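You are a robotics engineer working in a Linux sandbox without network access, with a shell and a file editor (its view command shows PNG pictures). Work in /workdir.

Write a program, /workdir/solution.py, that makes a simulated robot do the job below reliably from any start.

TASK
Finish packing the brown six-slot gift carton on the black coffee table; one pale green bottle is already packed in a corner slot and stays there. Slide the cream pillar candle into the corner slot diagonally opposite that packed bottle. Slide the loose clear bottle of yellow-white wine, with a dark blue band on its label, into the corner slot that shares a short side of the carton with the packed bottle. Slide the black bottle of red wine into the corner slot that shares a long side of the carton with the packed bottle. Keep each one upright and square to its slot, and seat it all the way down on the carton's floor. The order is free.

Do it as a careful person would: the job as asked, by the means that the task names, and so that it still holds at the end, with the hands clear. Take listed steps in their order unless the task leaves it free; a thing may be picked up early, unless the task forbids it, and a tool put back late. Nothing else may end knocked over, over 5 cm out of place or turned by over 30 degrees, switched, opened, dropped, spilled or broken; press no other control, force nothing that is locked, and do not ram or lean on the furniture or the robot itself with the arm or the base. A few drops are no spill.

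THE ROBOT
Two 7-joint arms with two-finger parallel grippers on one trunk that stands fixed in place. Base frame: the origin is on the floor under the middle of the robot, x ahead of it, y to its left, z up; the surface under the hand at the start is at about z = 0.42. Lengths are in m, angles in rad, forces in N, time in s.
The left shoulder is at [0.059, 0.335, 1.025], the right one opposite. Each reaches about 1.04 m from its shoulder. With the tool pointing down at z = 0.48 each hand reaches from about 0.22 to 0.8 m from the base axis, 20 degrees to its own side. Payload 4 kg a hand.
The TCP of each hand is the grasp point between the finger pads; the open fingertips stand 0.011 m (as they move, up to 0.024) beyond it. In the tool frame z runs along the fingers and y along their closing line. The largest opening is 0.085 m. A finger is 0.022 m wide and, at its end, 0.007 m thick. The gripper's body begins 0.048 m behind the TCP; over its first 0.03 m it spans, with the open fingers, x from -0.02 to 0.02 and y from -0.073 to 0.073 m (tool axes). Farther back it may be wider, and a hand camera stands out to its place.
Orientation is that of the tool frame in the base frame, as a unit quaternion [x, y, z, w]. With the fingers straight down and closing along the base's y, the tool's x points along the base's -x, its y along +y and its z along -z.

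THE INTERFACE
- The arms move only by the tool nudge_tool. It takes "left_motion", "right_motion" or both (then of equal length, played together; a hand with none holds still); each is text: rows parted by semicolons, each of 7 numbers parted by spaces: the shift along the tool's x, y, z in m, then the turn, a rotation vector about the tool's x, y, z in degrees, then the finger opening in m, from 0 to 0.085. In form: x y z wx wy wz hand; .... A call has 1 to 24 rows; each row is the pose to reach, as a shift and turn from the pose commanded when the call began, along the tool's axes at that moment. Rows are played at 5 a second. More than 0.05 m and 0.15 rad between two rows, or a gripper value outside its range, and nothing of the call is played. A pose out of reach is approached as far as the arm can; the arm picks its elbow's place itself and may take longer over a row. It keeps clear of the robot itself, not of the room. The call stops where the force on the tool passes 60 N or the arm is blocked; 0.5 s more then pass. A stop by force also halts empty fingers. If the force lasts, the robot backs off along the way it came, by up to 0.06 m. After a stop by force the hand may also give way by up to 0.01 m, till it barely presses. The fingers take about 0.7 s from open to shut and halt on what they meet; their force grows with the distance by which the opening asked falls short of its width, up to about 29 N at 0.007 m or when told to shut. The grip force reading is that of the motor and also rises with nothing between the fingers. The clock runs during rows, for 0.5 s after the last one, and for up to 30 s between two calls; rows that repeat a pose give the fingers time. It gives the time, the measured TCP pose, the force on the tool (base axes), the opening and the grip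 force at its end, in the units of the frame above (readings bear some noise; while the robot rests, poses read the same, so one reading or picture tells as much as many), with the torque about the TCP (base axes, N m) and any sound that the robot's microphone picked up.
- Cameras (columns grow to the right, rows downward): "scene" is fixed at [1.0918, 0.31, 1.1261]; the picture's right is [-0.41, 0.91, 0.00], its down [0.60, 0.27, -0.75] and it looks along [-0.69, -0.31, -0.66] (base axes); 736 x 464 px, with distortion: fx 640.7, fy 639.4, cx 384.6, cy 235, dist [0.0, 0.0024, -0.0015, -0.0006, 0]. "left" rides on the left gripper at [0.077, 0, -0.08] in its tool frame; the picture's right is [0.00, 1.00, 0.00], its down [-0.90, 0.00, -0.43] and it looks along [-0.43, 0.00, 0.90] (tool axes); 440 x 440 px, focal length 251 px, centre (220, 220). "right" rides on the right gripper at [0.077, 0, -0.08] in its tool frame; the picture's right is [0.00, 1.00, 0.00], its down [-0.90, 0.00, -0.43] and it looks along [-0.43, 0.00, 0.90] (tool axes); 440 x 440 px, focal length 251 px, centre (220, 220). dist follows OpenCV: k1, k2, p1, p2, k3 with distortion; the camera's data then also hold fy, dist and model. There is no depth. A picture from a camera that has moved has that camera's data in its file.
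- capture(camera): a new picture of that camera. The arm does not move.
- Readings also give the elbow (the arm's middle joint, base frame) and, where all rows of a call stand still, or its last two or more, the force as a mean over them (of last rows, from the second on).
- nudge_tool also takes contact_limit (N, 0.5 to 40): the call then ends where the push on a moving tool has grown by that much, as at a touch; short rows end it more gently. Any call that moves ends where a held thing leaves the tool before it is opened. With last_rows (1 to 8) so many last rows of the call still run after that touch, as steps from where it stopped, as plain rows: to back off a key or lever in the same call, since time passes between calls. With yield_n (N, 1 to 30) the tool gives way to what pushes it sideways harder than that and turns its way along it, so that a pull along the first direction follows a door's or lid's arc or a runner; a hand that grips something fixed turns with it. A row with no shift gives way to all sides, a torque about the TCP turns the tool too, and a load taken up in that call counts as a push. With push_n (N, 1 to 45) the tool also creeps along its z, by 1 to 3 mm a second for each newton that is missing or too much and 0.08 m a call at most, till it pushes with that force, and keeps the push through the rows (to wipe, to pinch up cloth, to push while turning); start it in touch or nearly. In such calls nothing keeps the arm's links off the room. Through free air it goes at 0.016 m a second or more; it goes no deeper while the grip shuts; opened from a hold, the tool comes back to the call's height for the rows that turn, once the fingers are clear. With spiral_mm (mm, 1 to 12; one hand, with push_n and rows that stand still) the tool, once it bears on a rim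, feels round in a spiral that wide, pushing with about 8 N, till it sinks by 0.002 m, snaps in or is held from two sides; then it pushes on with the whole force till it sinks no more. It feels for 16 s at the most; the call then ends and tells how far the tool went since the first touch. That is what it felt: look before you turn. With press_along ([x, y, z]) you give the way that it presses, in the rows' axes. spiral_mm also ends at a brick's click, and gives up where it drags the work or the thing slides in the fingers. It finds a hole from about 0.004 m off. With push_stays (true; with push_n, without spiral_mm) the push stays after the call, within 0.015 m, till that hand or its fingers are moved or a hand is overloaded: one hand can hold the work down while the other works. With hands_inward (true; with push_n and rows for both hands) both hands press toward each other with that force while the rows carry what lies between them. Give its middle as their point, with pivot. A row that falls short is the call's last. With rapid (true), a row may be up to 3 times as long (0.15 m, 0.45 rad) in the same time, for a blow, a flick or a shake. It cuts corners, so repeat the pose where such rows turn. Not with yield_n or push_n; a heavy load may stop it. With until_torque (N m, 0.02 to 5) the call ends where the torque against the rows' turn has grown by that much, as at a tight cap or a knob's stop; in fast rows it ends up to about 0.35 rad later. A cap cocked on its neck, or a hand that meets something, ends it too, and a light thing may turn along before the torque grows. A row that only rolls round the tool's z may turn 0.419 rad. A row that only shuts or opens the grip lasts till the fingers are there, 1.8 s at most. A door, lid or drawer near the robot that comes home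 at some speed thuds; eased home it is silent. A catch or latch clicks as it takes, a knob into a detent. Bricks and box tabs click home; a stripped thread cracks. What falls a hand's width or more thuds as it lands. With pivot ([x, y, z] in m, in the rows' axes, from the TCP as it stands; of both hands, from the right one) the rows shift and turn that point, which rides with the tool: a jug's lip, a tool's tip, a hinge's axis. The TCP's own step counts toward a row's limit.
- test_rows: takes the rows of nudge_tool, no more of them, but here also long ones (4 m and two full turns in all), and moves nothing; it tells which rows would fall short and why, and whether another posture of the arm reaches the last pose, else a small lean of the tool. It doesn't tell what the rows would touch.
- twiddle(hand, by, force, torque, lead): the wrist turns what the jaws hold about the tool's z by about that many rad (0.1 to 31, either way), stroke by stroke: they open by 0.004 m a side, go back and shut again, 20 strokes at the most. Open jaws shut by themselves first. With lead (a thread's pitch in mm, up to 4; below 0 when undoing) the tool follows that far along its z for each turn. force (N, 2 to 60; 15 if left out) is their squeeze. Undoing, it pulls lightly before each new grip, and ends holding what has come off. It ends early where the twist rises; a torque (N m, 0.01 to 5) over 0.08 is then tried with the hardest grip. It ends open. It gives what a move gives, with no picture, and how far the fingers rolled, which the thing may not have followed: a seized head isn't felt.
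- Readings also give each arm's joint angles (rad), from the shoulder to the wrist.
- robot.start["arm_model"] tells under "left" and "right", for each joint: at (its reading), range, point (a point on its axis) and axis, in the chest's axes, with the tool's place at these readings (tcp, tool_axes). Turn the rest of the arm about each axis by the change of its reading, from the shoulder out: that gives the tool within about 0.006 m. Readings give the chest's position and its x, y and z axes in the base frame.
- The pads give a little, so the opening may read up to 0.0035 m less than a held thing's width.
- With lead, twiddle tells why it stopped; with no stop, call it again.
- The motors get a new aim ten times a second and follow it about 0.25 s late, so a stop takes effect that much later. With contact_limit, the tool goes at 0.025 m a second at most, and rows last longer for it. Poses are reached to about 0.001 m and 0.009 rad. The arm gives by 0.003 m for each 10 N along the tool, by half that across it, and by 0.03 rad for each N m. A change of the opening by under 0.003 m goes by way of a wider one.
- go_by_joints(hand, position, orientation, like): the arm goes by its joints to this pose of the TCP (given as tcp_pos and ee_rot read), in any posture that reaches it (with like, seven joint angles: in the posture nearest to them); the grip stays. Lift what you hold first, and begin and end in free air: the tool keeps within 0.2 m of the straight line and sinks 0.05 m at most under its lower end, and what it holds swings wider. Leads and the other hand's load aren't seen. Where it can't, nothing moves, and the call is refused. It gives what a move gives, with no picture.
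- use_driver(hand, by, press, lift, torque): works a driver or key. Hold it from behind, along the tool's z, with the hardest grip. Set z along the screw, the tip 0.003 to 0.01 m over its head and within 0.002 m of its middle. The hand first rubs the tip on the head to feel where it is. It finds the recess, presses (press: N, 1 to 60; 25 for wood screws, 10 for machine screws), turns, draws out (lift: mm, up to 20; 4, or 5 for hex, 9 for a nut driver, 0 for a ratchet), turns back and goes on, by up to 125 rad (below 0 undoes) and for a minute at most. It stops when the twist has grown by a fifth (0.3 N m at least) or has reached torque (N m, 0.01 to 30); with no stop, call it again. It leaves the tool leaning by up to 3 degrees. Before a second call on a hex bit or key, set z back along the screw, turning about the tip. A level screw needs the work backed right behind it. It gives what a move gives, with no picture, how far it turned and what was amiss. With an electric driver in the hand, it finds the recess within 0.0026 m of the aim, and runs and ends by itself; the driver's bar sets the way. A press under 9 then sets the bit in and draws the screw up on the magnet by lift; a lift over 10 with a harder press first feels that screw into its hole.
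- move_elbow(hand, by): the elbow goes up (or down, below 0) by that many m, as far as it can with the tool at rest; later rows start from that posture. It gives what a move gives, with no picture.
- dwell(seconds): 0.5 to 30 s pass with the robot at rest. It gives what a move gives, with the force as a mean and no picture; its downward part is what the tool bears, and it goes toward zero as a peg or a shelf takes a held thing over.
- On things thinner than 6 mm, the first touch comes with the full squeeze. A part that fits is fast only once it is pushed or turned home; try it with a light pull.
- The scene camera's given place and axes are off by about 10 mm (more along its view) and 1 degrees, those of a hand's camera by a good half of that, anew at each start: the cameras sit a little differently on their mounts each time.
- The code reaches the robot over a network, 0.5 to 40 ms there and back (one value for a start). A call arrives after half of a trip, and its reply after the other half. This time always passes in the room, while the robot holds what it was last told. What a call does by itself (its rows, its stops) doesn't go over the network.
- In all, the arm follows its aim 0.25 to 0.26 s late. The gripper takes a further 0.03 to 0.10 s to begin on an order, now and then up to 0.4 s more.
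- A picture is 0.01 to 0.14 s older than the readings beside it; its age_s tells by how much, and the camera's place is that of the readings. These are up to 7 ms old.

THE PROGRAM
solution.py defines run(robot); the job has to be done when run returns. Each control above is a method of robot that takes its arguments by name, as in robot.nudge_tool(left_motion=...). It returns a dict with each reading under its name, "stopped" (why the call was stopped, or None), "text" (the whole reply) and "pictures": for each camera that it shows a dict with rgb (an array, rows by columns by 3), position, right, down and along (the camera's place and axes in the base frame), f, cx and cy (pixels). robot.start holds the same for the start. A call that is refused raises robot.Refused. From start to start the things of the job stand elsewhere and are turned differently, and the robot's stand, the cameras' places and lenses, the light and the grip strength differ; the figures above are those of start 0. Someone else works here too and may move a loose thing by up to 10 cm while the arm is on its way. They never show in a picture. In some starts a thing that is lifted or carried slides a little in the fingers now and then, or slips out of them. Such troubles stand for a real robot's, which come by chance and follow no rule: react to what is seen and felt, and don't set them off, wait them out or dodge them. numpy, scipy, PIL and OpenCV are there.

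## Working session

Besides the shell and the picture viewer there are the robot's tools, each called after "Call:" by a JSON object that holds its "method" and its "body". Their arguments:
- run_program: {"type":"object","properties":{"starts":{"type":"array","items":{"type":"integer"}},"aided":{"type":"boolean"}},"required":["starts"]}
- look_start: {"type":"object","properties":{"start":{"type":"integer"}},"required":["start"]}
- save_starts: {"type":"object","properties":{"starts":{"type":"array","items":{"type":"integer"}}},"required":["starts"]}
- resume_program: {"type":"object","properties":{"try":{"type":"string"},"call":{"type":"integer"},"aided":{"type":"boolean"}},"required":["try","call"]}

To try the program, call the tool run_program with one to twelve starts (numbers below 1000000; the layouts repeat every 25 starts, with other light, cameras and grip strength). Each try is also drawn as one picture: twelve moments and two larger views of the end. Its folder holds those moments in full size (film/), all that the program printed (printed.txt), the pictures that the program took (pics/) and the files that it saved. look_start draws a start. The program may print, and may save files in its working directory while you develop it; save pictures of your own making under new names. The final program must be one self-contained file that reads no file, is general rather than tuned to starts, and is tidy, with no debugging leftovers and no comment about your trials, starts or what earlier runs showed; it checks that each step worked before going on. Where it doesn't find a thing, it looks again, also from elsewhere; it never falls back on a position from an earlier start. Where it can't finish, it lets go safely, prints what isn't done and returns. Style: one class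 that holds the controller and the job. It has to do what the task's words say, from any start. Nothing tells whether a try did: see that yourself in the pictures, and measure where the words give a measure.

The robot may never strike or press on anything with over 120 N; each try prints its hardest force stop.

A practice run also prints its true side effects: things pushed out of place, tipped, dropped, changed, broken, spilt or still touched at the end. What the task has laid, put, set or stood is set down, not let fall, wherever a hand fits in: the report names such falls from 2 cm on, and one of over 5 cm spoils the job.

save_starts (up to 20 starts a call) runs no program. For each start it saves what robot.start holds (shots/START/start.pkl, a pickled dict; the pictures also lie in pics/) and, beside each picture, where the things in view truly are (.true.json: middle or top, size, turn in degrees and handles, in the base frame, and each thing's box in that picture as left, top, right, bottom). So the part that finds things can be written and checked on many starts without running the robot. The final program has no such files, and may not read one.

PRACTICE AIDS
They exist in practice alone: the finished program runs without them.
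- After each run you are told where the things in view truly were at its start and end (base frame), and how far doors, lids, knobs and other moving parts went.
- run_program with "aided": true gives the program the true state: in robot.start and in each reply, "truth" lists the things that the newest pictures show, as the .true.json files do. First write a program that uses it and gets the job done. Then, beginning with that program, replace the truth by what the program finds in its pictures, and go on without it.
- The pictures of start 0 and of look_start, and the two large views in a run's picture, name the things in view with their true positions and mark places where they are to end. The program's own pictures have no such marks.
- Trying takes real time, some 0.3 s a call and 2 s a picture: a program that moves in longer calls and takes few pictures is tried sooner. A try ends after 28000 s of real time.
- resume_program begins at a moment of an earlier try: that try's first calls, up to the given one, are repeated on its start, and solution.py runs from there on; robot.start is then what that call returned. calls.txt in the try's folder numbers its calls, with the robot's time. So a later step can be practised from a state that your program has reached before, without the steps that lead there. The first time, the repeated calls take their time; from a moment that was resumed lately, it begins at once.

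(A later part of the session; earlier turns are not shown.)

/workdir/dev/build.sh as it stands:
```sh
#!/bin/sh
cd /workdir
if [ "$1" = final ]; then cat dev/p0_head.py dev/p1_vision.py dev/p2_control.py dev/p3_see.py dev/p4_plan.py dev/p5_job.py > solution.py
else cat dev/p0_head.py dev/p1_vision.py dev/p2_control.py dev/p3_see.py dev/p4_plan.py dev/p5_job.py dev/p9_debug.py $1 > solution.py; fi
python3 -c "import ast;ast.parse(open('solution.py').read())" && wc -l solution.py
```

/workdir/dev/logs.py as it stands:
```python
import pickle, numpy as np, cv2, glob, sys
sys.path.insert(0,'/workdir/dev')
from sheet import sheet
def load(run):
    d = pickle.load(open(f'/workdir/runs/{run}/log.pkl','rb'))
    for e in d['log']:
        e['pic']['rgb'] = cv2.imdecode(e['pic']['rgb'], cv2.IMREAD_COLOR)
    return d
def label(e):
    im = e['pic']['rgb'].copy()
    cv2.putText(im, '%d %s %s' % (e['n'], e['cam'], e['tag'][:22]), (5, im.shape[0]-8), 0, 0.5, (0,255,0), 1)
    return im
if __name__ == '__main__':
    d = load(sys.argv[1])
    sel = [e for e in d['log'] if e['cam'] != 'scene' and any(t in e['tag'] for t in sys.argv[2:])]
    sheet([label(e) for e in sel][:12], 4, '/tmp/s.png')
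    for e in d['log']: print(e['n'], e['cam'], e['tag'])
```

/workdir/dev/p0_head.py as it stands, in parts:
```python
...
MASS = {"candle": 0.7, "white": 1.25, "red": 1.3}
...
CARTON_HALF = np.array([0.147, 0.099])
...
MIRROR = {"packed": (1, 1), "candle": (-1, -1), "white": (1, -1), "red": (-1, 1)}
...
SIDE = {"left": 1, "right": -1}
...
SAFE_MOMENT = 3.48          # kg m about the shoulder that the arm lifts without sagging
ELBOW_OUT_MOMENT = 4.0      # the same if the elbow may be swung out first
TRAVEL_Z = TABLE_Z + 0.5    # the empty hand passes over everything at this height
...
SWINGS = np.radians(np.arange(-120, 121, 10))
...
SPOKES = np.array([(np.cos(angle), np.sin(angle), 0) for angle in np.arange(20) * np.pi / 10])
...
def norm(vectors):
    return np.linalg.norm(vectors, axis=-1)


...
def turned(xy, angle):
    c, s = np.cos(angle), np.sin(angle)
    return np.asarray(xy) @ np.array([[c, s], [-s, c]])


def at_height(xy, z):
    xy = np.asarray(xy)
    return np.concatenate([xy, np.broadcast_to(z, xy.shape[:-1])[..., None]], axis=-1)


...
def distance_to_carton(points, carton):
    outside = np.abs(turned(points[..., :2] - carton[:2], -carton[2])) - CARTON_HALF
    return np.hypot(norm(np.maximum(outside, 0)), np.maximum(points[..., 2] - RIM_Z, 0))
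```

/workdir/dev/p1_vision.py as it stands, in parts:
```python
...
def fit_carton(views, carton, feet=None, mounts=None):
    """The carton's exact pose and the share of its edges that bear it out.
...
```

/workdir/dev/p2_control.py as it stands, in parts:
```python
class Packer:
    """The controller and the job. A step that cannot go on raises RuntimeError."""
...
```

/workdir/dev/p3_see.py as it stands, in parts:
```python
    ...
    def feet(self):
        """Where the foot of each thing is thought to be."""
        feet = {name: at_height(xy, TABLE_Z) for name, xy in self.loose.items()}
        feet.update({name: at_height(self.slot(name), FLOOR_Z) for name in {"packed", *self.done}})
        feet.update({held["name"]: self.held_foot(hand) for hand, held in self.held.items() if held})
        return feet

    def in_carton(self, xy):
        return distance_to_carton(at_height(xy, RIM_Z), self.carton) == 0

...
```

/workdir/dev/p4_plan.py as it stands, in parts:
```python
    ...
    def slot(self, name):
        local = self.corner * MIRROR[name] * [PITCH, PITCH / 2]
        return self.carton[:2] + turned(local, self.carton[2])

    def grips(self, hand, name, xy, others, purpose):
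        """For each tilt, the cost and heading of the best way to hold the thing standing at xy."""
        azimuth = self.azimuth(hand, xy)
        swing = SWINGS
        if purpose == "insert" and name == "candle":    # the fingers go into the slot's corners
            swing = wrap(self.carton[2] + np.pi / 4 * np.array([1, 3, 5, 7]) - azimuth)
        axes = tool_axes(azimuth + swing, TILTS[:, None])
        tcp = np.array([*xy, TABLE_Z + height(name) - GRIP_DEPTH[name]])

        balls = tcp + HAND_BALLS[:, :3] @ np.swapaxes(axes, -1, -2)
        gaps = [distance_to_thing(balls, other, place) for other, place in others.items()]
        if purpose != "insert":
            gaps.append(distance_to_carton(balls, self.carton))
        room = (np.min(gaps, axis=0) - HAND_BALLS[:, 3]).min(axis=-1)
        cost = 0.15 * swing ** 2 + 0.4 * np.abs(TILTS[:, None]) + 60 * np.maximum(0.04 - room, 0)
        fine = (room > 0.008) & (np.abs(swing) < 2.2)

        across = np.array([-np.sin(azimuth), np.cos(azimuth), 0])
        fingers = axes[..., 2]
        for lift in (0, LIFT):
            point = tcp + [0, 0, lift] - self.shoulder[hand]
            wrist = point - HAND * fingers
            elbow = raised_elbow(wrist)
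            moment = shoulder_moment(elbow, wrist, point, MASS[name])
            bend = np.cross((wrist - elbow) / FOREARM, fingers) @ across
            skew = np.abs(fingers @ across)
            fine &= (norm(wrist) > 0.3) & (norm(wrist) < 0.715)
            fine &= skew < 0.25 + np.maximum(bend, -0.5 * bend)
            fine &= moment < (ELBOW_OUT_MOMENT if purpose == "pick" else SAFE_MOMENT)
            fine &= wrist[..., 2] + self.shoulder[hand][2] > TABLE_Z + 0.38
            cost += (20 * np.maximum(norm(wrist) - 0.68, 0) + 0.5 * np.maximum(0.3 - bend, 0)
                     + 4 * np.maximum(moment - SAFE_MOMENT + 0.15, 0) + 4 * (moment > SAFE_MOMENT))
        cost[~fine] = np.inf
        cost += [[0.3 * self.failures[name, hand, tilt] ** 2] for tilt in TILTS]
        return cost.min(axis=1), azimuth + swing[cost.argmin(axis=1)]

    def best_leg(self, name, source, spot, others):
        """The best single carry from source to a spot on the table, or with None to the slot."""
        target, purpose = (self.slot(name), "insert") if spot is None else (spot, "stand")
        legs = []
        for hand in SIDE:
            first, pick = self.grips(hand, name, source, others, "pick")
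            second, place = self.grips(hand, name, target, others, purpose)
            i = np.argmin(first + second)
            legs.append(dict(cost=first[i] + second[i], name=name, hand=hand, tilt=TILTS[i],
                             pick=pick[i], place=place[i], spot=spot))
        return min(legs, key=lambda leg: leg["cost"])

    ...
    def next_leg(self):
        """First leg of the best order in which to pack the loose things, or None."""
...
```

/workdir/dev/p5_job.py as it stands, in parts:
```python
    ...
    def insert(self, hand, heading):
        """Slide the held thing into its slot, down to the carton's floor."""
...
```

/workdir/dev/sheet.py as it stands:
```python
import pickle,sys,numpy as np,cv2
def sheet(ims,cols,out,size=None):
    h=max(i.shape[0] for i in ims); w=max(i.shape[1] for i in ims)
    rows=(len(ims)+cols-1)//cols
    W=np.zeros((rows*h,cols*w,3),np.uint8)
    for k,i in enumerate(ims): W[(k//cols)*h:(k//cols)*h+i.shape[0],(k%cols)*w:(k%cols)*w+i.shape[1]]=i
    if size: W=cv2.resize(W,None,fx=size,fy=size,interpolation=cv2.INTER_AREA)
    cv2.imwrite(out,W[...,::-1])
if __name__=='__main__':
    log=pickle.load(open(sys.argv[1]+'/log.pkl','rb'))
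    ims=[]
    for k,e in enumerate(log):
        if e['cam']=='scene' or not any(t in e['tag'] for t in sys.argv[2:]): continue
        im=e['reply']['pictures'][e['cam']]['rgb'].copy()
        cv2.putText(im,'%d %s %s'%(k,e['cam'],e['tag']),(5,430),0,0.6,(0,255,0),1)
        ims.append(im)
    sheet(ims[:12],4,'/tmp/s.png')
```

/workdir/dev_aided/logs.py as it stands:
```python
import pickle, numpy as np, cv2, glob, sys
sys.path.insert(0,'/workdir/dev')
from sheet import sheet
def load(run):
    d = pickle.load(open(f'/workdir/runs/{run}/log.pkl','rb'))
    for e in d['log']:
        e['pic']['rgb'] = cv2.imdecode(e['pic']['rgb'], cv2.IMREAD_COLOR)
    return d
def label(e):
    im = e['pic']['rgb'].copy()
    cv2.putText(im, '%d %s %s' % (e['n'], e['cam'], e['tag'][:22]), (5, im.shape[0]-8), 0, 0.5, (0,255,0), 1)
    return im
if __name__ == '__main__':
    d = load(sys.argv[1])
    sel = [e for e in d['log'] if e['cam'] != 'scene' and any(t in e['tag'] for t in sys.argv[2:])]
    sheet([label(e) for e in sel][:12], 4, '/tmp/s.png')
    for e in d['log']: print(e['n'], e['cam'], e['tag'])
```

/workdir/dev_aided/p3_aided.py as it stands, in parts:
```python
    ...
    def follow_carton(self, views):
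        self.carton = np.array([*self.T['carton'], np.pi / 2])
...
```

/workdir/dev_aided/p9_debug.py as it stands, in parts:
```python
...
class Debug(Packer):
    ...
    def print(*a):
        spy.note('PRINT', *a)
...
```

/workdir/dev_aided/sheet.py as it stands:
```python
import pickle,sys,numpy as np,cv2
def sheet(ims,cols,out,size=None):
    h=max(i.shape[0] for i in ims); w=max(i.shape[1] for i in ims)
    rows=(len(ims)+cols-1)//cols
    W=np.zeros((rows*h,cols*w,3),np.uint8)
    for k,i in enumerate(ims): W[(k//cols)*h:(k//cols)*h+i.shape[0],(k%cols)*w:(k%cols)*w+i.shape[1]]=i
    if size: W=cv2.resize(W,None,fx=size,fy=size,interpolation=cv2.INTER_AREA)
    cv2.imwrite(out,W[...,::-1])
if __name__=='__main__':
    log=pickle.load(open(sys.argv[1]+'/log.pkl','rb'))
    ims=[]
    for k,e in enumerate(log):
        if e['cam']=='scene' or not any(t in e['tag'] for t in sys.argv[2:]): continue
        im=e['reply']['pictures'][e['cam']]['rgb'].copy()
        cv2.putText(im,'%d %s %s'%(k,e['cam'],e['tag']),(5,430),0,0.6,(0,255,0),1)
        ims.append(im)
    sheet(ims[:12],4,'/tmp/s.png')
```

```bash
cd /workdir && cat > dev/off2.py <<'EOF'
import sys, glob, time, pickle, os, types
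sys.path.insert(0,'/workdir/dev')
from logs import load, sheet, label
exec(''.join(open('/workdir/dev/%s.py'%f).read() for f in ('p0_head','p1_vision','p2_control','p3_see','p4_plan','p5_job')))
np.set_printoptions(precision=3, suppress=True, linewidth=200)
def runs(*pre): return [p.split('/')[-2] for a in pre for p in sorted(glob.glob('/workdir/runs/%s*/log.pkl'%a))]
def packer(d):
    st=dict(d['start'],pictures={h:dict(position=np.zeros(3)) for h in SIDE})
    return Packer(types.SimpleNamespace(start=st))
def views_of(d, final=True):
    V=[]
    for e in d['log']:
        rd=e['reading']; h=e['cam']; R=Rotation.from_quat(rd[h+'_ee_rot']).as_matrix()
        V.append(dict(e['pic'],hand=h,mount=d['log'][-1]['mount'][h] if final else np.zeros(6),e=e,holding=e['held'][h] is not None,position=rd[h+'_tcp_pos']+R@[0.077,0,-0.08]))
    return V
def restore(P,v):
    e=v['e']; P.reading=e['reading']; P.held=e['held']; P.carton=e['carton'].copy(); P.loose=dict(e['loose'])
    P.corner=np.sign(turned(np.array([-0.048,-0.096]),-P.carton[2]))
    P.done=set(MASS)-set(P.loose)-{h['name'] for h in P.held.values() if h}
    for h in SIDE: P.heading[h]=0
EOF
cat > /tmp/t13.py <<'EOF'
exec(open('/workdir/dev/off2.py').read())
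rng=np.random.default_rng(0)
tot=Counter()
for run in runs('011'):
    d=load(run); V=views_of(d); P=packer(d)
    for v in V:
        if not v['e']['tag'].startswith('insert'): continue
        for k in range(12):
            restore(P,v); name=v['e']['leg']['name']; true=P.slot(name); c0=P.carton.copy()
            a=rng.uniform(0,6.28) if k>3 else k*np.pi/2; r=rng.uniform(0.005,0.1) if k>3 else rng.uniform(0.085,0.1)
            dl=np.array([r*np.cos(a),r*np.sin(a),rng.normal(0,0.1)*(k>7)])
            P.carton=c0+dl; prior=P.carton.copy()
            try:
                P.follow_carton(v); err=norm(P.slot(name)-true)
                res='skip' if (P.carton==prior).all() else 'ok' if err<0.004 else 'WRONG'
            except RuntimeError: res='raise'
            tot[res]+=1
            if res in('WRONG','skip'): print(run,name,v['e']['n'],dl,res,'%.0f'%(1000*err), fit_carton([v],prior,P.feet())[1])
print(tot)
EOF
time python3 /tmp/t13.py
```

```text
011_start0 candle 72 [0.    0.086 0.   ] WRONG 97 0.7586206896551724
011_start0 candle 72 [-0.    -0.094  0.   ] WRONG 96 0.711864406779661
011_start0 red 149 [-0.    -0.099  0.   ] WRONG 96 0.6774193548387096
011_start1 candle 70 [-0.097  0.     0.   ] skip 97 0.0
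011_start1 candle 70 [-0.    -0.089 -0.   ] skip 89 0.0
011_start1 candle 70 [-0.087  0.033 -0.   ] skip 93 0.0
011_start1 candle 70 [-0.007 -0.063  0.   ] skip 63 0.0
011_start1 candle 70 [-0.001 -0.006 -0.   ] skip 7 1.0
011_start1 candle 70 [-0.093 -0.007 -0.   ] skip 93 0.0
011_start1 candle 70 [ 0.006 -0.01   0.084] skip 6 0.0
011_start1 candle 70 [-0.088  0.041  0.084] skip 106 0.0
011_start1 candle 70 [-0.002  0.028 -0.014] skip 27 1.0
011_start1 candle 70 [0.003 0.017 0.012] skip 17 1.0
011_start1 white 305 [-0.089  0.     0.   ] WRONG 92 0.75
011_start1 white 305 [0.036 0.081 0.   ] WRONG 97 0.5294117647058824
011_start1 white 305 [-0.048 -0.083 -0.   ] skip 96 0.7857142857142857
011_start11 candle 70 [-0.1  0.  -0. ] skip 100 0.0
011_start11 candle 70 [-0.   -0.09 -0.  ] skip 90 0.0
011_start11 candle 70 [-0.011 -0.021 -0.   ] skip 24 0.0
011_start11 candle 70 [-0.077 -0.058  0.   ] skip 96 0.0
011_start11 candle 70 [-0.076  0.    -0.   ] skip 76 0.0
011_start11 candle 70 [-0.008  0.007 -0.   ] skip 11 1.0
011_start11 candle 70 [-0.09   0.016 -0.02 ] skip 90 0.0
011_start11 white 141 [-0.096  0.     0.   ] skip 96 0.8947368421052632
011_start11 white 141 [ 0.04   0.088 -0.   ] WRONG 99 0.660377358490566
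011_start11 white 141 [-0.082  0.01   0.   ] WRONG 95 0.8947368421052632
011_start11 white 141 [-0.052 -0.076 -0.049] skip 96 0.0
011_start11 red 174 [ 0.     0.097 -0.   ] skip 97 0.8
011_start11 red 174 [-0.097  0.    -0.   ] skip 97 0.875
011_start11 red 174 [-0.   -0.09 -0.  ] WRONG 97 0.64
011_start13 candle 113 [ 0.     0.092 -0.   ] WRONG 97 0.6666666666666666
011_start13 candle 113 [-0.    -0.087  0.   ] WRONG 97 0.8333333333333334
011_start13 candle 113 [-0.034 -0.076  0.   ] WRONG 97 0.8055555555555556
011_start13 candle 113 [ 0.038 -0.092 -0.   ] WRONG 97 0.8055555555555556
011_start13 candle 113 [ 0.02   0.037 -0.003] WRONG 97 0.6176470588235294
011_start13 white 146 [ 0.098  0.    -0.   ] skip 98 0.0
011_start13 white 146 [ 0.     0.095 -0.   ] skip 95 0.0
011_start13 white 146 [-0.088  0.     0.   ] skip 88 0.0
011_start13 white 146 [-0.   -0.09 -0.  ] skip 90 0.0
011_start13 white 146 [ 0.022 -0.008 -0.   ] skip 24 0.0
011_start13 white 146 [0.02  0.003 0.   ] skip 21 0.0
011_start13 white 146 [ 0.014 -0.056 -0.   ] skip 58 0.0
011_start13 white 146 [-0.006 -0.002  0.   ] skip 6 0.0
011_start13 white 146 [-0.014 -0.065 -0.107] skip 74 0.0
011_start13 white 146 [ 0.025  0.013 -0.104] skip 17 0.0
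011_start13 white 146 [-0.078  0.061  0.028] skip 98 0.0
011_start13 white 146 [ 0.035  0.05  -0.019] skip 59 0.0
011_start13 red 226 [0.    0.096 0.   ] WRONG 97 0.74
011_start13 red 226 [-0.09  0.    0.  ] WRONG 96 0.8
011_start14 candle 72 [-0.098  0.     0.   ] skip 98 0.0
011_start14 candle 72 [-0.    -0.095 -0.   ] skip 95 0.0
011_start14 candle 72 [ 0.01 -0.02 -0.  ] skip 22 1.0
011_start14 candle 72 [-0.082 -0.049  0.212] skip 112 0.0
011_start14 candle 72 [ 0.041 -0.068  0.016] skip 78 0.3684210526315789
011_start14 white 144 [-0.097  0.     0.   ] skip 97 0.7222222222222222
011_start14 white 144 [-0.037 -0.068 -0.   ] skip 77 0.5666666666666667
011_start14 white 144 [-0.049 -0.006 -0.   ] WRONG 105 0.85
011_start14 white 144 [-0.083 -0.016 -0.15 ] skip 101 0.7058823529411765
011_start14 red 176 [-0.094  0.     0.   ] WRONG 96 0.8333333333333334
011_start14 red 176 [ 0.015 -0.061 -0.   ] WRONG 97 0.62
011_start26 candle 153 [0.093 0.    0.   ] WRONG 96 0.7777777777777778
011_start26 candle 153 [0.    0.095 0.   ] WRONG 95 0.6976744186046512
011_start26 red 184 [-0.093  0.     0.   ] skip 93 0.0
011_start26 red 184 [-0.    -0.089 -0.   ] skip 89 1.0
011_start26 red 184 [ 0.005 -0.063 -0.   ] skip 63 0.0
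011_start26 red 184 [-0.011 -0.05  -0.   ] skip 51 0.9565217391304348
011_start26 red 184 [ 0.016 -0.086  0.029] skip 88 0.0
011_start26 red 184 [-0.061 -0.003  0.063] skip 68 0.0
011_start26 white 249 [-0.09  0.   -0.  ] skip 90 0.6086956521739131
011_start26 white 249 [-0.059 -0.027  0.   ] skip 65 0.0
011_start26 white 249 [-0.052 -0.044  0.047] skip 63 0.5833333333333334
011_start31 white 71 [0.086 0.    0.   ] skip 86 0.0
011_start31 white 71 [ 0.     0.096 -0.   ] skip 96 0.0
011_start31 white 71 [-0.094  0.    -0.   ] skip 94 0.0
011_start31 white 71 [-0.    -0.086 -0.   ] skip 86 0.0
011_start31 white 71 [ 0.045 -0.022 -0.   ] skip 50 0.0
011_start31 white 71 [-0.074  0.019 -0.   ] skip 77 0.0
011_start31 white 71 [-0.009 -0.034 -0.   ] skip 35 0.0
011_start31 white 71 [-0.001  0.006 -0.   ] skip 6 0.0
011_start31 white 71 [-0.03  -0.06  -0.103] skip 76 0.0
011_start31 white 71 [-0.014 -0.008 -0.055] skip 22 0.0
011_start31 white 71 [0.022 0.001 0.065] skip 29 0.0
011_start31 white 71 [-0.012  0.011 -0.152] skip 27 0.0
011_start31 candle 105 [ 0.     0.096 -0.   ] WRONG 95 0.7142857142857143
011_start31 candle 105 [-0.    -0.095  0.   ] WRONG 98 0.7659574468085106
011_start31 candle 105 [-0.014  0.093 -0.   ] WRONG 95 0.7241379310344828
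011_start31 candle 105 [ 0.016 -0.045  0.003] WRONG 98 0.7872340425531915
011_start31 red 137 [-0.097  0.     0.   ] WRONG 98 0.6666666666666666
011_start31 red 137 [-0.    -0.098  0.   ] WRONG 97 0.7391304347826086
011_start31 red 137 [ 0.01  -0.049  0.   ] WRONG 96 0.7391304347826086
011_start34 candle 72 [-0.    -0.096  0.   ] WRONG 97 0.7647058823529411
011_start34 white 140 [-0.    -0.097  0.   ] WRONG 100 0.71875
011_start34 white 140 [ 0.036  0.069 -0.   ] WRONG 98 0.6363636363636364
011_start34 white 140 [ 0.036  0.04  -0.   ] WRONG 98 0.6363636363636364
011_start34 white 140 [-0.09  -0.039  0.054] skip 92 0.0
011_start34 red 172 [0.1 0.  0. ] WRONG 100 0.7555555555555555
011_start34 red 172 [-0.    -0.097  0.   ] WRONG 97 0.7450980392156863
011_start34 red 172 [ 0.092 -0.005 -0.   ] WRONG 100 0.7777777777777778
011_start36 candle 70 [-0.085  0.    -0.   ] skip 85 0.0
011_start36 candle 70 [-0.    -0.089 -0.   ] skip 89 0.0
011_start36 candle 70 [-0.067  0.067 -0.   ] skip 94 0.4444444444444444
011_start36 candle 70 [-0.03   0.014  0.   ] skip 33 1.0
011_start36 candle 70 [-0.009  0.01  -0.   ] skip 13 1.0
011_start36 candle 70 [-0.008 -0.039 -0.   ] skip 40 0.0
011_start36 candle 70 [-0.039  0.025  0.247] skip 73 0.0
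011_start36 candle 70 [ 0.04  -0.05  -0.115] skip 76 0.0
011_start36 candle 70 [-0.029 -0.071 -0.037] skip 78 0.0
011_start36 candle 70 [-0.026  0.025 -0.069] skip 29 1.0
011_start36 white 145 [-0.085  0.     0.   ] WRONG 93 0.9473684210526315
011_start36 white 145 [-0.   -0.09 -0.  ] WRONG 102 0.7407407407407407
011_start36 white 145 [-0.04  -0.021 -0.   ] WRONG 106 1.0
011_start36 red 178 [ 0.     0.092 -0.   ] skip 92 0.7857142857142857
011_start36 red 178 [-0.097  0.    -0.   ] skip 97 0.9375
011_start36 red 178 [-0.02   0.061 -0.   ] skip 65 0.75
011_start36 red 178 [ 0.016  0.062 -0.   ] skip 64 0.0
011_start36 red 178 [-0.069 -0.022  0.069] skip 79 0.0
011_start36 red 178 [ 0.027 -0.08  -0.005] WRONG 95 0.5416666666666666
011_start4 candle 196 [ 0.     0.098 -0.   ] WRONG 96 0.65625
011_start4 candle 196 [-0.    -0.096 -0.   ] WRONG 97 0.7288135593220338
011_start4 candle 196 [ 0.033 -0.05   0.   ] WRONG 97 0.711864406779661
011_start4 candle 196 [ 0.007 -0.077  0.067] WRONG 97 0.711864406779661
011_start4 red 262 [ 0.096  0.    -0.   ] WRONG 99 0.7037037037037037
011_start4 red 262 [-0.087  0.    -0.   ] WRONG 98 0.9166666666666666
011_start4 red 262 [-0.065 -0.001 -0.   ] WRONG 97 0.9166666666666666
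011_start4 red 262 [-0.075 -0.011 -0.038] WRONG 98 0.9166666666666666
011_start7 candle 72 [ 0.     0.097 -0.   ] WRONG 97 0.6857142857142857
011_start7 candle 72 [-0.    -0.099  0.   ] WRONG 96 0.8
011_start7 candle 72 [-0.033 -0.074 -0.   ] WRONG 96 0.8
011_start7 white 104 [ 0.092  0.    -0.   ] skip 92 0.78125
011_start7 white 104 [ 0.     0.098 -0.   ] skip 98 0.0
011_start7 white 104 [-0.089  0.    -0.   ] skip 89 0.0
011_start7 white 104 [-0.    -0.089 -0.   ] skip 89 0.0
011_start7 white 104 [0.056 0.015 0.   ] skip 58 0.47058823529411764
011_start7 white 104 [ 0.082  0.041 -0.   ] skip 92 0.6538461538461539
011_start7 white 104 [ 0.08   0.055 -0.   ] skip 97 0.72
011_start7 white 104 [-0.009 -0.058 -0.   ] skip 59 0.0
011_start7 white 104 [ 0.024 -0.038  0.019] skip 45 0.0
011_start7 white 104 [ 0.01   0.012 -0.039] skip 12 0.0
011_start7 white 104 [-0.049 -0.023 -0.054] skip 60 0.0
011_start7 white 104 [ 0.038 -0.037 -0.004] skip 53 0.0
011_start7 red 136 [ 0.089  0.    -0.   ] skip 89 0.9473684210526315
011_start7 red 136 [-0.    -0.088  0.   ] WRONG 96 0.8387096774193549
011_start7 red 136 [ 0.085 -0.039  0.077] skip 89 0.9
011_start8 candle 70 [-0.098  0.     0.   ] skip 98 0.0
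011_start8 candle 70 [-0.    -0.087  0.   ] skip 87 0.0
011_start8 candle 70 [-0.075 -0.009  0.   ] skip 76 0.0
011_start8 candle 70 [-0.036  0.007 -0.   ] skip 37 0.0
011_start8 candle 70 [ 0.022 -0.043 -0.052] skip 53 0.0
011_start8 candle 70 [-0.029  0.071 -0.037] skip 74 0.5757575757575758
011_start8 candle 70 [ 0.001 -0.007 -0.009] skip 7 1.0
011_start8 candle 70 [-0.005  0.088  0.044] skip 90 0.5757575757575758
011_start8 red 105 [ 0.092  0.    -0.   ] WRONG 100 0.6666666666666666
011_start8 red 105 [-0.    -0.089  0.   ] WRONG 97 0.723404255319149
011_start8 red 105 [ 0.024 -0.043  0.06 ] WRONG 97 0.7291666666666666
011_start8 red 105 [-0.031 -0.072  0.034] WRONG 96 0.75
011_start8 white 170 [ 0.035 -0.061  0.   ] WRONG 95 0.6666666666666666
011_start8 white 170 [ 0.002 -0.061  0.   ] WRONG 95 0.9736842105263158
011_start8 white 170 [-0.056 -0.064 -0.029] skip 88 0.0
Counter({'raise': 165, 'ok': 109, 'skip': 102, 'WRONG': 56})
real	0m36.392s
user	0m36.272s
sys	0m0.873s
```

```bash
cd /workdir && cat > dev/plantest.py <<'EOF'
exec(open('/workdir/dev/off2.py').read())
d=pickle.load(open('/workdir/runs/011_start0/log.pkl','rb'))
rng=np.random.default_rng(int(sys.argv[1])); bad=0; N=int(sys.argv[2]); costs=[]
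for k in range(N):
    P=packer(d); P.carton=np.array([rng.uniform(0.48,0.66),rng.uniform(-0.24,0.03),np.pi/2]); P.corner=np.sign(turned(np.array([-0.048,-0.096]),-P.carton[2]))
    for n in MASS:
        while True:
            xy=np.array([rng.uniform(0.3,0.88),rng.uniform(-0.2,0.36)])
            if n=='white' and xy[0]<0.55: continue
            if norm(xy)<(0.89 if n=='white' else 0.82) and distance_to_carton(at_height(xy,0.5),P.carton)>0.065 and all(norm(xy-o)>0.1 for o in P.loose.values()): break
        P.loose[n]=xy
    P.table=list(P.carton[:2] + turned(CARTON_HALF * list(MIRROR.values()), P.carton[2]))
    for xy in P.loose.values(): P.table += list(xy + 0.04 * SPOKES[:, :2])
    lay='carton %s '%P.carton[:2]+' '.join('%s %s'%i for i in P.loose.items()); out=[]; t=time.time()
    for _ in range(12):
        if not P.loose: break
        leg=P.next_leg()
        if leg is None: break
        out.append('%s %s t%.0f c%.1f %s'%(leg['name'],leg['hand'][0],np.degrees(leg['tilt']),leg['cost'],'' if leg['spot'] is None else np.round(leg['spot'],2)))
        if leg['spot'] is None: del P.loose[leg['name']]; P.done.add(leg['name'])
        else: P.loose[leg['name']]=leg['spot']
    if P.loose or len(out)>5: bad+=bool(P.loose); print(lay,'\n    ',list(P.loose),'%.1fs'%(time.time()-t),' | '.join(out))
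print(bad,N)
EOF
(timeout 560 python3 dev/plantest.py 1 100 > /tmp/pt1.txt 2>&1 & timeout 560 python3 dev/plantest.py 2 100 > /tmp/pt2.txt 2>&1; wait); cat /tmp/pt1.txt /tmp/pt2.txt
```

```text
carton [ 0.595 -0.137] candle [0.521 0.082] white [ 0.864 -0.04 ] red [0.421 0.307] 
     ['white'] 1.2s candle r t0 c0.1  | red l t10 c0.5 
carton [0.567 0.02 ] candle [0.736 0.058] white [0.87  0.016] red [0.781 0.209] 
     ['white'] 2.2s candle l t20 c0.9  | red l t40 c6.4 
2 100
carton [ 0.528 -0.237] candle [0.551 0.135] white [ 0.873 -0.062] red [0.647 0.044] 
     ['white'] 1.2s candle r t10 c0.2  | red l t20 c0.7 
carton [ 0.614 -0.178] candle [0.341 0.082] white [ 0.876 -0.048] red [0.59  0.201] 
     ['white'] 1.3s candle r t0 c0.0  | red l t20 c0.8 
carton [ 0.626 -0.043] candle [0.576 0.289] white [0.86  0.034] red [0.38  0.013] 
     ['white'] 1.4s candle l t10 c0.3  | red l t0 c0.1 
3 100
```

```bash
cd /workdir && python3 - <<'EOF'
import re
def sub(f,a,b):
    s=open('dev/'+f).read(); assert s.count(a)==1,(f,a,s.count(a)); open('dev/'+f,'w').write(s.replace(a,b))
sub('p0_head.py','ELBOW_OUT_MOMENT = 4.0      # the same','ELBOW_OUT_MOMENT = 4.25     # the same')
sub('p4_plan.py','''    def grips(self, hand, name, xy, others, purpose):
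        """For each tilt, the cost and heading of the best way to hold the thing standing at xy."""
        azimuth = self.azimuth(hand, xy)
        swing = SWINGS
        if purpose == "insert" and name == "candle":    # the fingers go into the slot's corners
''','''    def grips(self, hand, name, xy, others, moment_limit):
        """For each tilt, the cost and heading of the best way to hold the thing standing at xy."""
        azimuth = self.azimuth(hand, xy)
        swing = SWINGS
        if name == "candle" and self.in_carton(xy):     # the fingers go into the slot's corners
''')
sub('p4_plan.py','''        if purpose != "insert":
''','''        if not self.in_carton(xy):
''')
sub('p4_plan.py','''        fine = (room > 0.008) & (np.abs(swing) < 2.2)
''','''        vacant = all(norm(xy - place) > 0.06 for place in others.values())
        fine = vacant & (room > 0.008) & (np.abs(swing) < 2.2)
''')
sub('p4_plan.py','''            fine &= moment < (ELBOW_OUT_MOMENT if purpose == "pick" else SAFE_MOMENT)
''','''            fine &= moment < moment_limit
''')
sub('p4_plan.py','''        target, purpose = (self.slot(name), "insert") if spot is None else (spot, "stand")
''','''        target = self.slot(name) if spot is None else spot
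''')
sub('p4_plan.py','others, "pick")','others, ELBOW_OUT_MOMENT)')
sub('p4_plan.py','target, others, purpose)','target, others, SAFE_MOMENT)')
EOF
cat > dev/fault2.py <<'EOF'

_Debug = Debug
class Debug(_Debug):
    def grips(self, hand, name, xy, others, limit):
        c, h = super().grips(hand, name, xy, others, limit)
        if name == 'white' and hand == 'left': c = c + np.inf
        return c, h
EOF
dev/build.sh dev/fault2.py
```

```text
1009 solution.py
```

Call:
{"method": "run_program", "body": {"starts": [29,39,50,30], "aided": true}}

```text
start 29: the program ran to its end; ended at 212 s after 130 calls; force stops 0; side effects: wine is still touched; wine does not stay where it was left; picture: runs/013_start29/film.png
truly, at the start (base frame, m): pillar candle middle [0.674, 0.12, 0.507], turned 95.0 degrees; white wine bottle middle [0.782, 0.113, 0.568], turned -145.0 degrees; red wine bottle middle [0.386, 0.159, 0.565], turned 2.0 degrees; white wine bottle middle [0.542, -0.208, 0.572], turned 90.0 degrees; party carton middle [0.59, -0.112, 0.5], turned 90.0 degrees; guest book middle [0.71, -0.427, 0.437], turned 90.0 degrees
truly, at the end (base frame, m): pillar candle middle [0.674, 0.12, 0.507], turned 95.0 degrees; party carton third slot top [0.638, -0.016, 0.424], turned 90.0 degrees; white wine bottle middle [0.742, 0.048, 0.699], turned -140.0 degrees; party carton first slot top [0.638, -0.208, 0.424], turned 90.0 degrees; red wine bottle middle [0.386, 0.159, 0.565], turned 2.0 degrees; party carton sixth slot top [0.542, -0.016, 0.424], turned 90.0 degrees; party carton middle [0.59, -0.112, 0.5], turned 90.0 degrees; white wine bottle middle [0.542, -0.208, 0.572], turned 90.0 degrees
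w 1 steps farther than a row can; nothing moved. | Trouble: row 1 steps farther than a row can; nothing moved. | Trouble: row 1 steps farther than a row can; nothing moved. | Trouble: row 1 steps farther than a row can; nothing moved. | Trouble: row 1 steps farther than a row can; nothing moved. | Trouble: row 1 steps farther than a row can; nothing moved. | Trouble: row 1 steps farther than a row can; nothing moved. | Trouble: row 1 steps farther than a row can; nothing moved. | Trouble: row 1 steps farther than a row can; nothing moved. | Not done: the pillar candle is not in its slot. | Not done: the white wine bottle is not in its slot. | Not done: the red wine bottle is not in its slot.

start 39: the program ran to its end; ended at 295 s after 165 calls; force stops 0; side effects: none; picture: runs/013_start39/film.png
truly, at the start (base frame, m): pillar candle middle [0.573, 0.085, 0.507], turned -77.0 degrees; white wine bottle middle [0.729, 0.203, 0.568], turned -167.0 degrees; red wine bottle middle [0.378, -0.098, 0.565], turned -85.0 degrees; white wine bottle middle [0.542, -0.306, 0.572], turned 90.0 degrees; party carton middle [0.59, -0.21, 0.5], turned 90.0 degrees
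truly, at the end (base frame, m): pillar candle middle [0.637, -0.116, 0.511], turned -72.0 degrees; white wine bottle middle [0.677, 0.121, 0.568], turned -173.0 degrees; red wine bottle middle [0.378, -0.098, 0.565], turned -85.0 degrees; party carton sixth slot top [0.542, -0.114, 0.424], turned 90.0 degrees
candle right tilt 10 | white right tilt 50 | Trouble: stopped in row 8 (right hand): the arm was blocked; the | white right tilt 40 | Trouble: stopped in row 8 (right hand): the arm was blocked; the | Trouble: stopped in row 12 (right hand): the arm was blocked; th | Trouble: stopped in row 4 (right hand): the arm was blocked; the | Trouble: stopped in row 6 (right hand): the arm was blocked; the | Trouble: it found no way there; nothing moved. | The pillar candle stands in its slot. | Not done: the white wine bottle is not in its slot. | Not done: the red wine bottle is not in its slot.

start 50: the program ran to its end; ended at 418 s after 244 calls; force stops 0; side effects: wine is still touched; picture: runs/013_start50/film.png
truly, at the start (base frame, m): pillar candle middle [0.453, 0.287, 0.507], turned 28.0 degrees; white wine bottle middle [0.717, 0.246, 0.568], turned -154.0 degrees; red wine bottle middle [0.318, 0.066, 0.565], turned -54.0 degrees; white wine bottle middle [0.579, -0.156, 0.572], turned 90.0 degrees; party carton middle [0.627, -0.06, 0.5], turned 90.0 degrees; guest book middle [0.747, -0.375, 0.437], turned 90.0 degrees
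truly, at the end (base frame, m): pillar candle middle [0.674, 0.036, 0.511], turned -12.0 degrees; white wine bottle middle [0.651, 0.145, 0.609], turned -149.0 degrees; party carton first slot top [0.675, -0.156, 0.424], turned 90.0 degrees; red wine bottle middle [0.579, 0.035, 0.569], turned -38.0 degrees; party carton middle [0.627, -0.06, 0.5], turned 90.0 degrees; white wine bottle middle [0.579, -0.156, 0.572], turned 90.0 degrees
ed; th | Trouble: row 1 steps farther than a row can; nothing moved. | Trouble: row 1 steps farther than a row can; nothing moved. | Trouble: row 1 steps farther than a row can; nothing moved. | Trouble: row 1 steps farther than a row can; nothing moved. | Trouble: row 1 steps farther than a row can; nothing moved. | Trouble: row 1 steps farther than a row can; nothing moved. | Trouble: row 1 steps farther than a row can; nothing moved. | Trouble: row 1 steps farther than a row can; nothing moved. | Trouble: row 1 steps farther than a row can; nothing moved. | The pillar candle stands in its slot. | Not done: the white wine bottle is not in its slot. | The red wine bottle stands in its slot.

start 30: the program ran to its end; ended at 381 s after 219 calls; force stops 0; side effects: none; picture: runs/013_start30/film.png
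truly, at the start (base frame, m): pillar candle middle [0.613, 0.098, 0.507], turned -150.0 degrees; party carton third slot top [0.638, -0.093, 0.424], turned 90.0 degrees; white wine bottle middle [0.746, 0.256, 0.568], turned -161.0 degrees; party carton first slot top [0.638, -0.285, 0.424], turned 90.0 degrees; red wine bottle middle [0.462, 0.287, 0.565], turned -162.0 degrees; party carton sixth slot top [0.542, -0.093, 0.424], turned 90.0 degrees; white wine bottle middle [0.542, -0.285, 0.572], turned 90.0 degrees; party carton middle [0.59, -0.189, 0.5], turned 90.0 degrees; guest book middle [0.71, -0.504, 0.437], turned 90.0 degrees
truly, at the end (base frame, m): pillar candle middle [0.638, -0.092, 0.511], turned -133.0 degrees; white wine bottle middle [0.746, 0.256, 0.568], turned -161.0 degrees; party carton first slot top [0.638, -0.285, 0.424], turned 90.0 degrees; red wine bottle middle [0.542, -0.092, 0.569], turned -145.0 degrees
candle right tilt 20 | Trouble: stopped in row 8 (right hand): the held thing left the  | candle right tilt 10 | Trouble: stopped in row 8 (right hand): the held thing left the  | candle left tilt 20 | red left tilt 20 | The pillar candle stands in its slot. | Not done: the white wine bottle is not in its slot. | The red wine bottle stands in its slot.
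```

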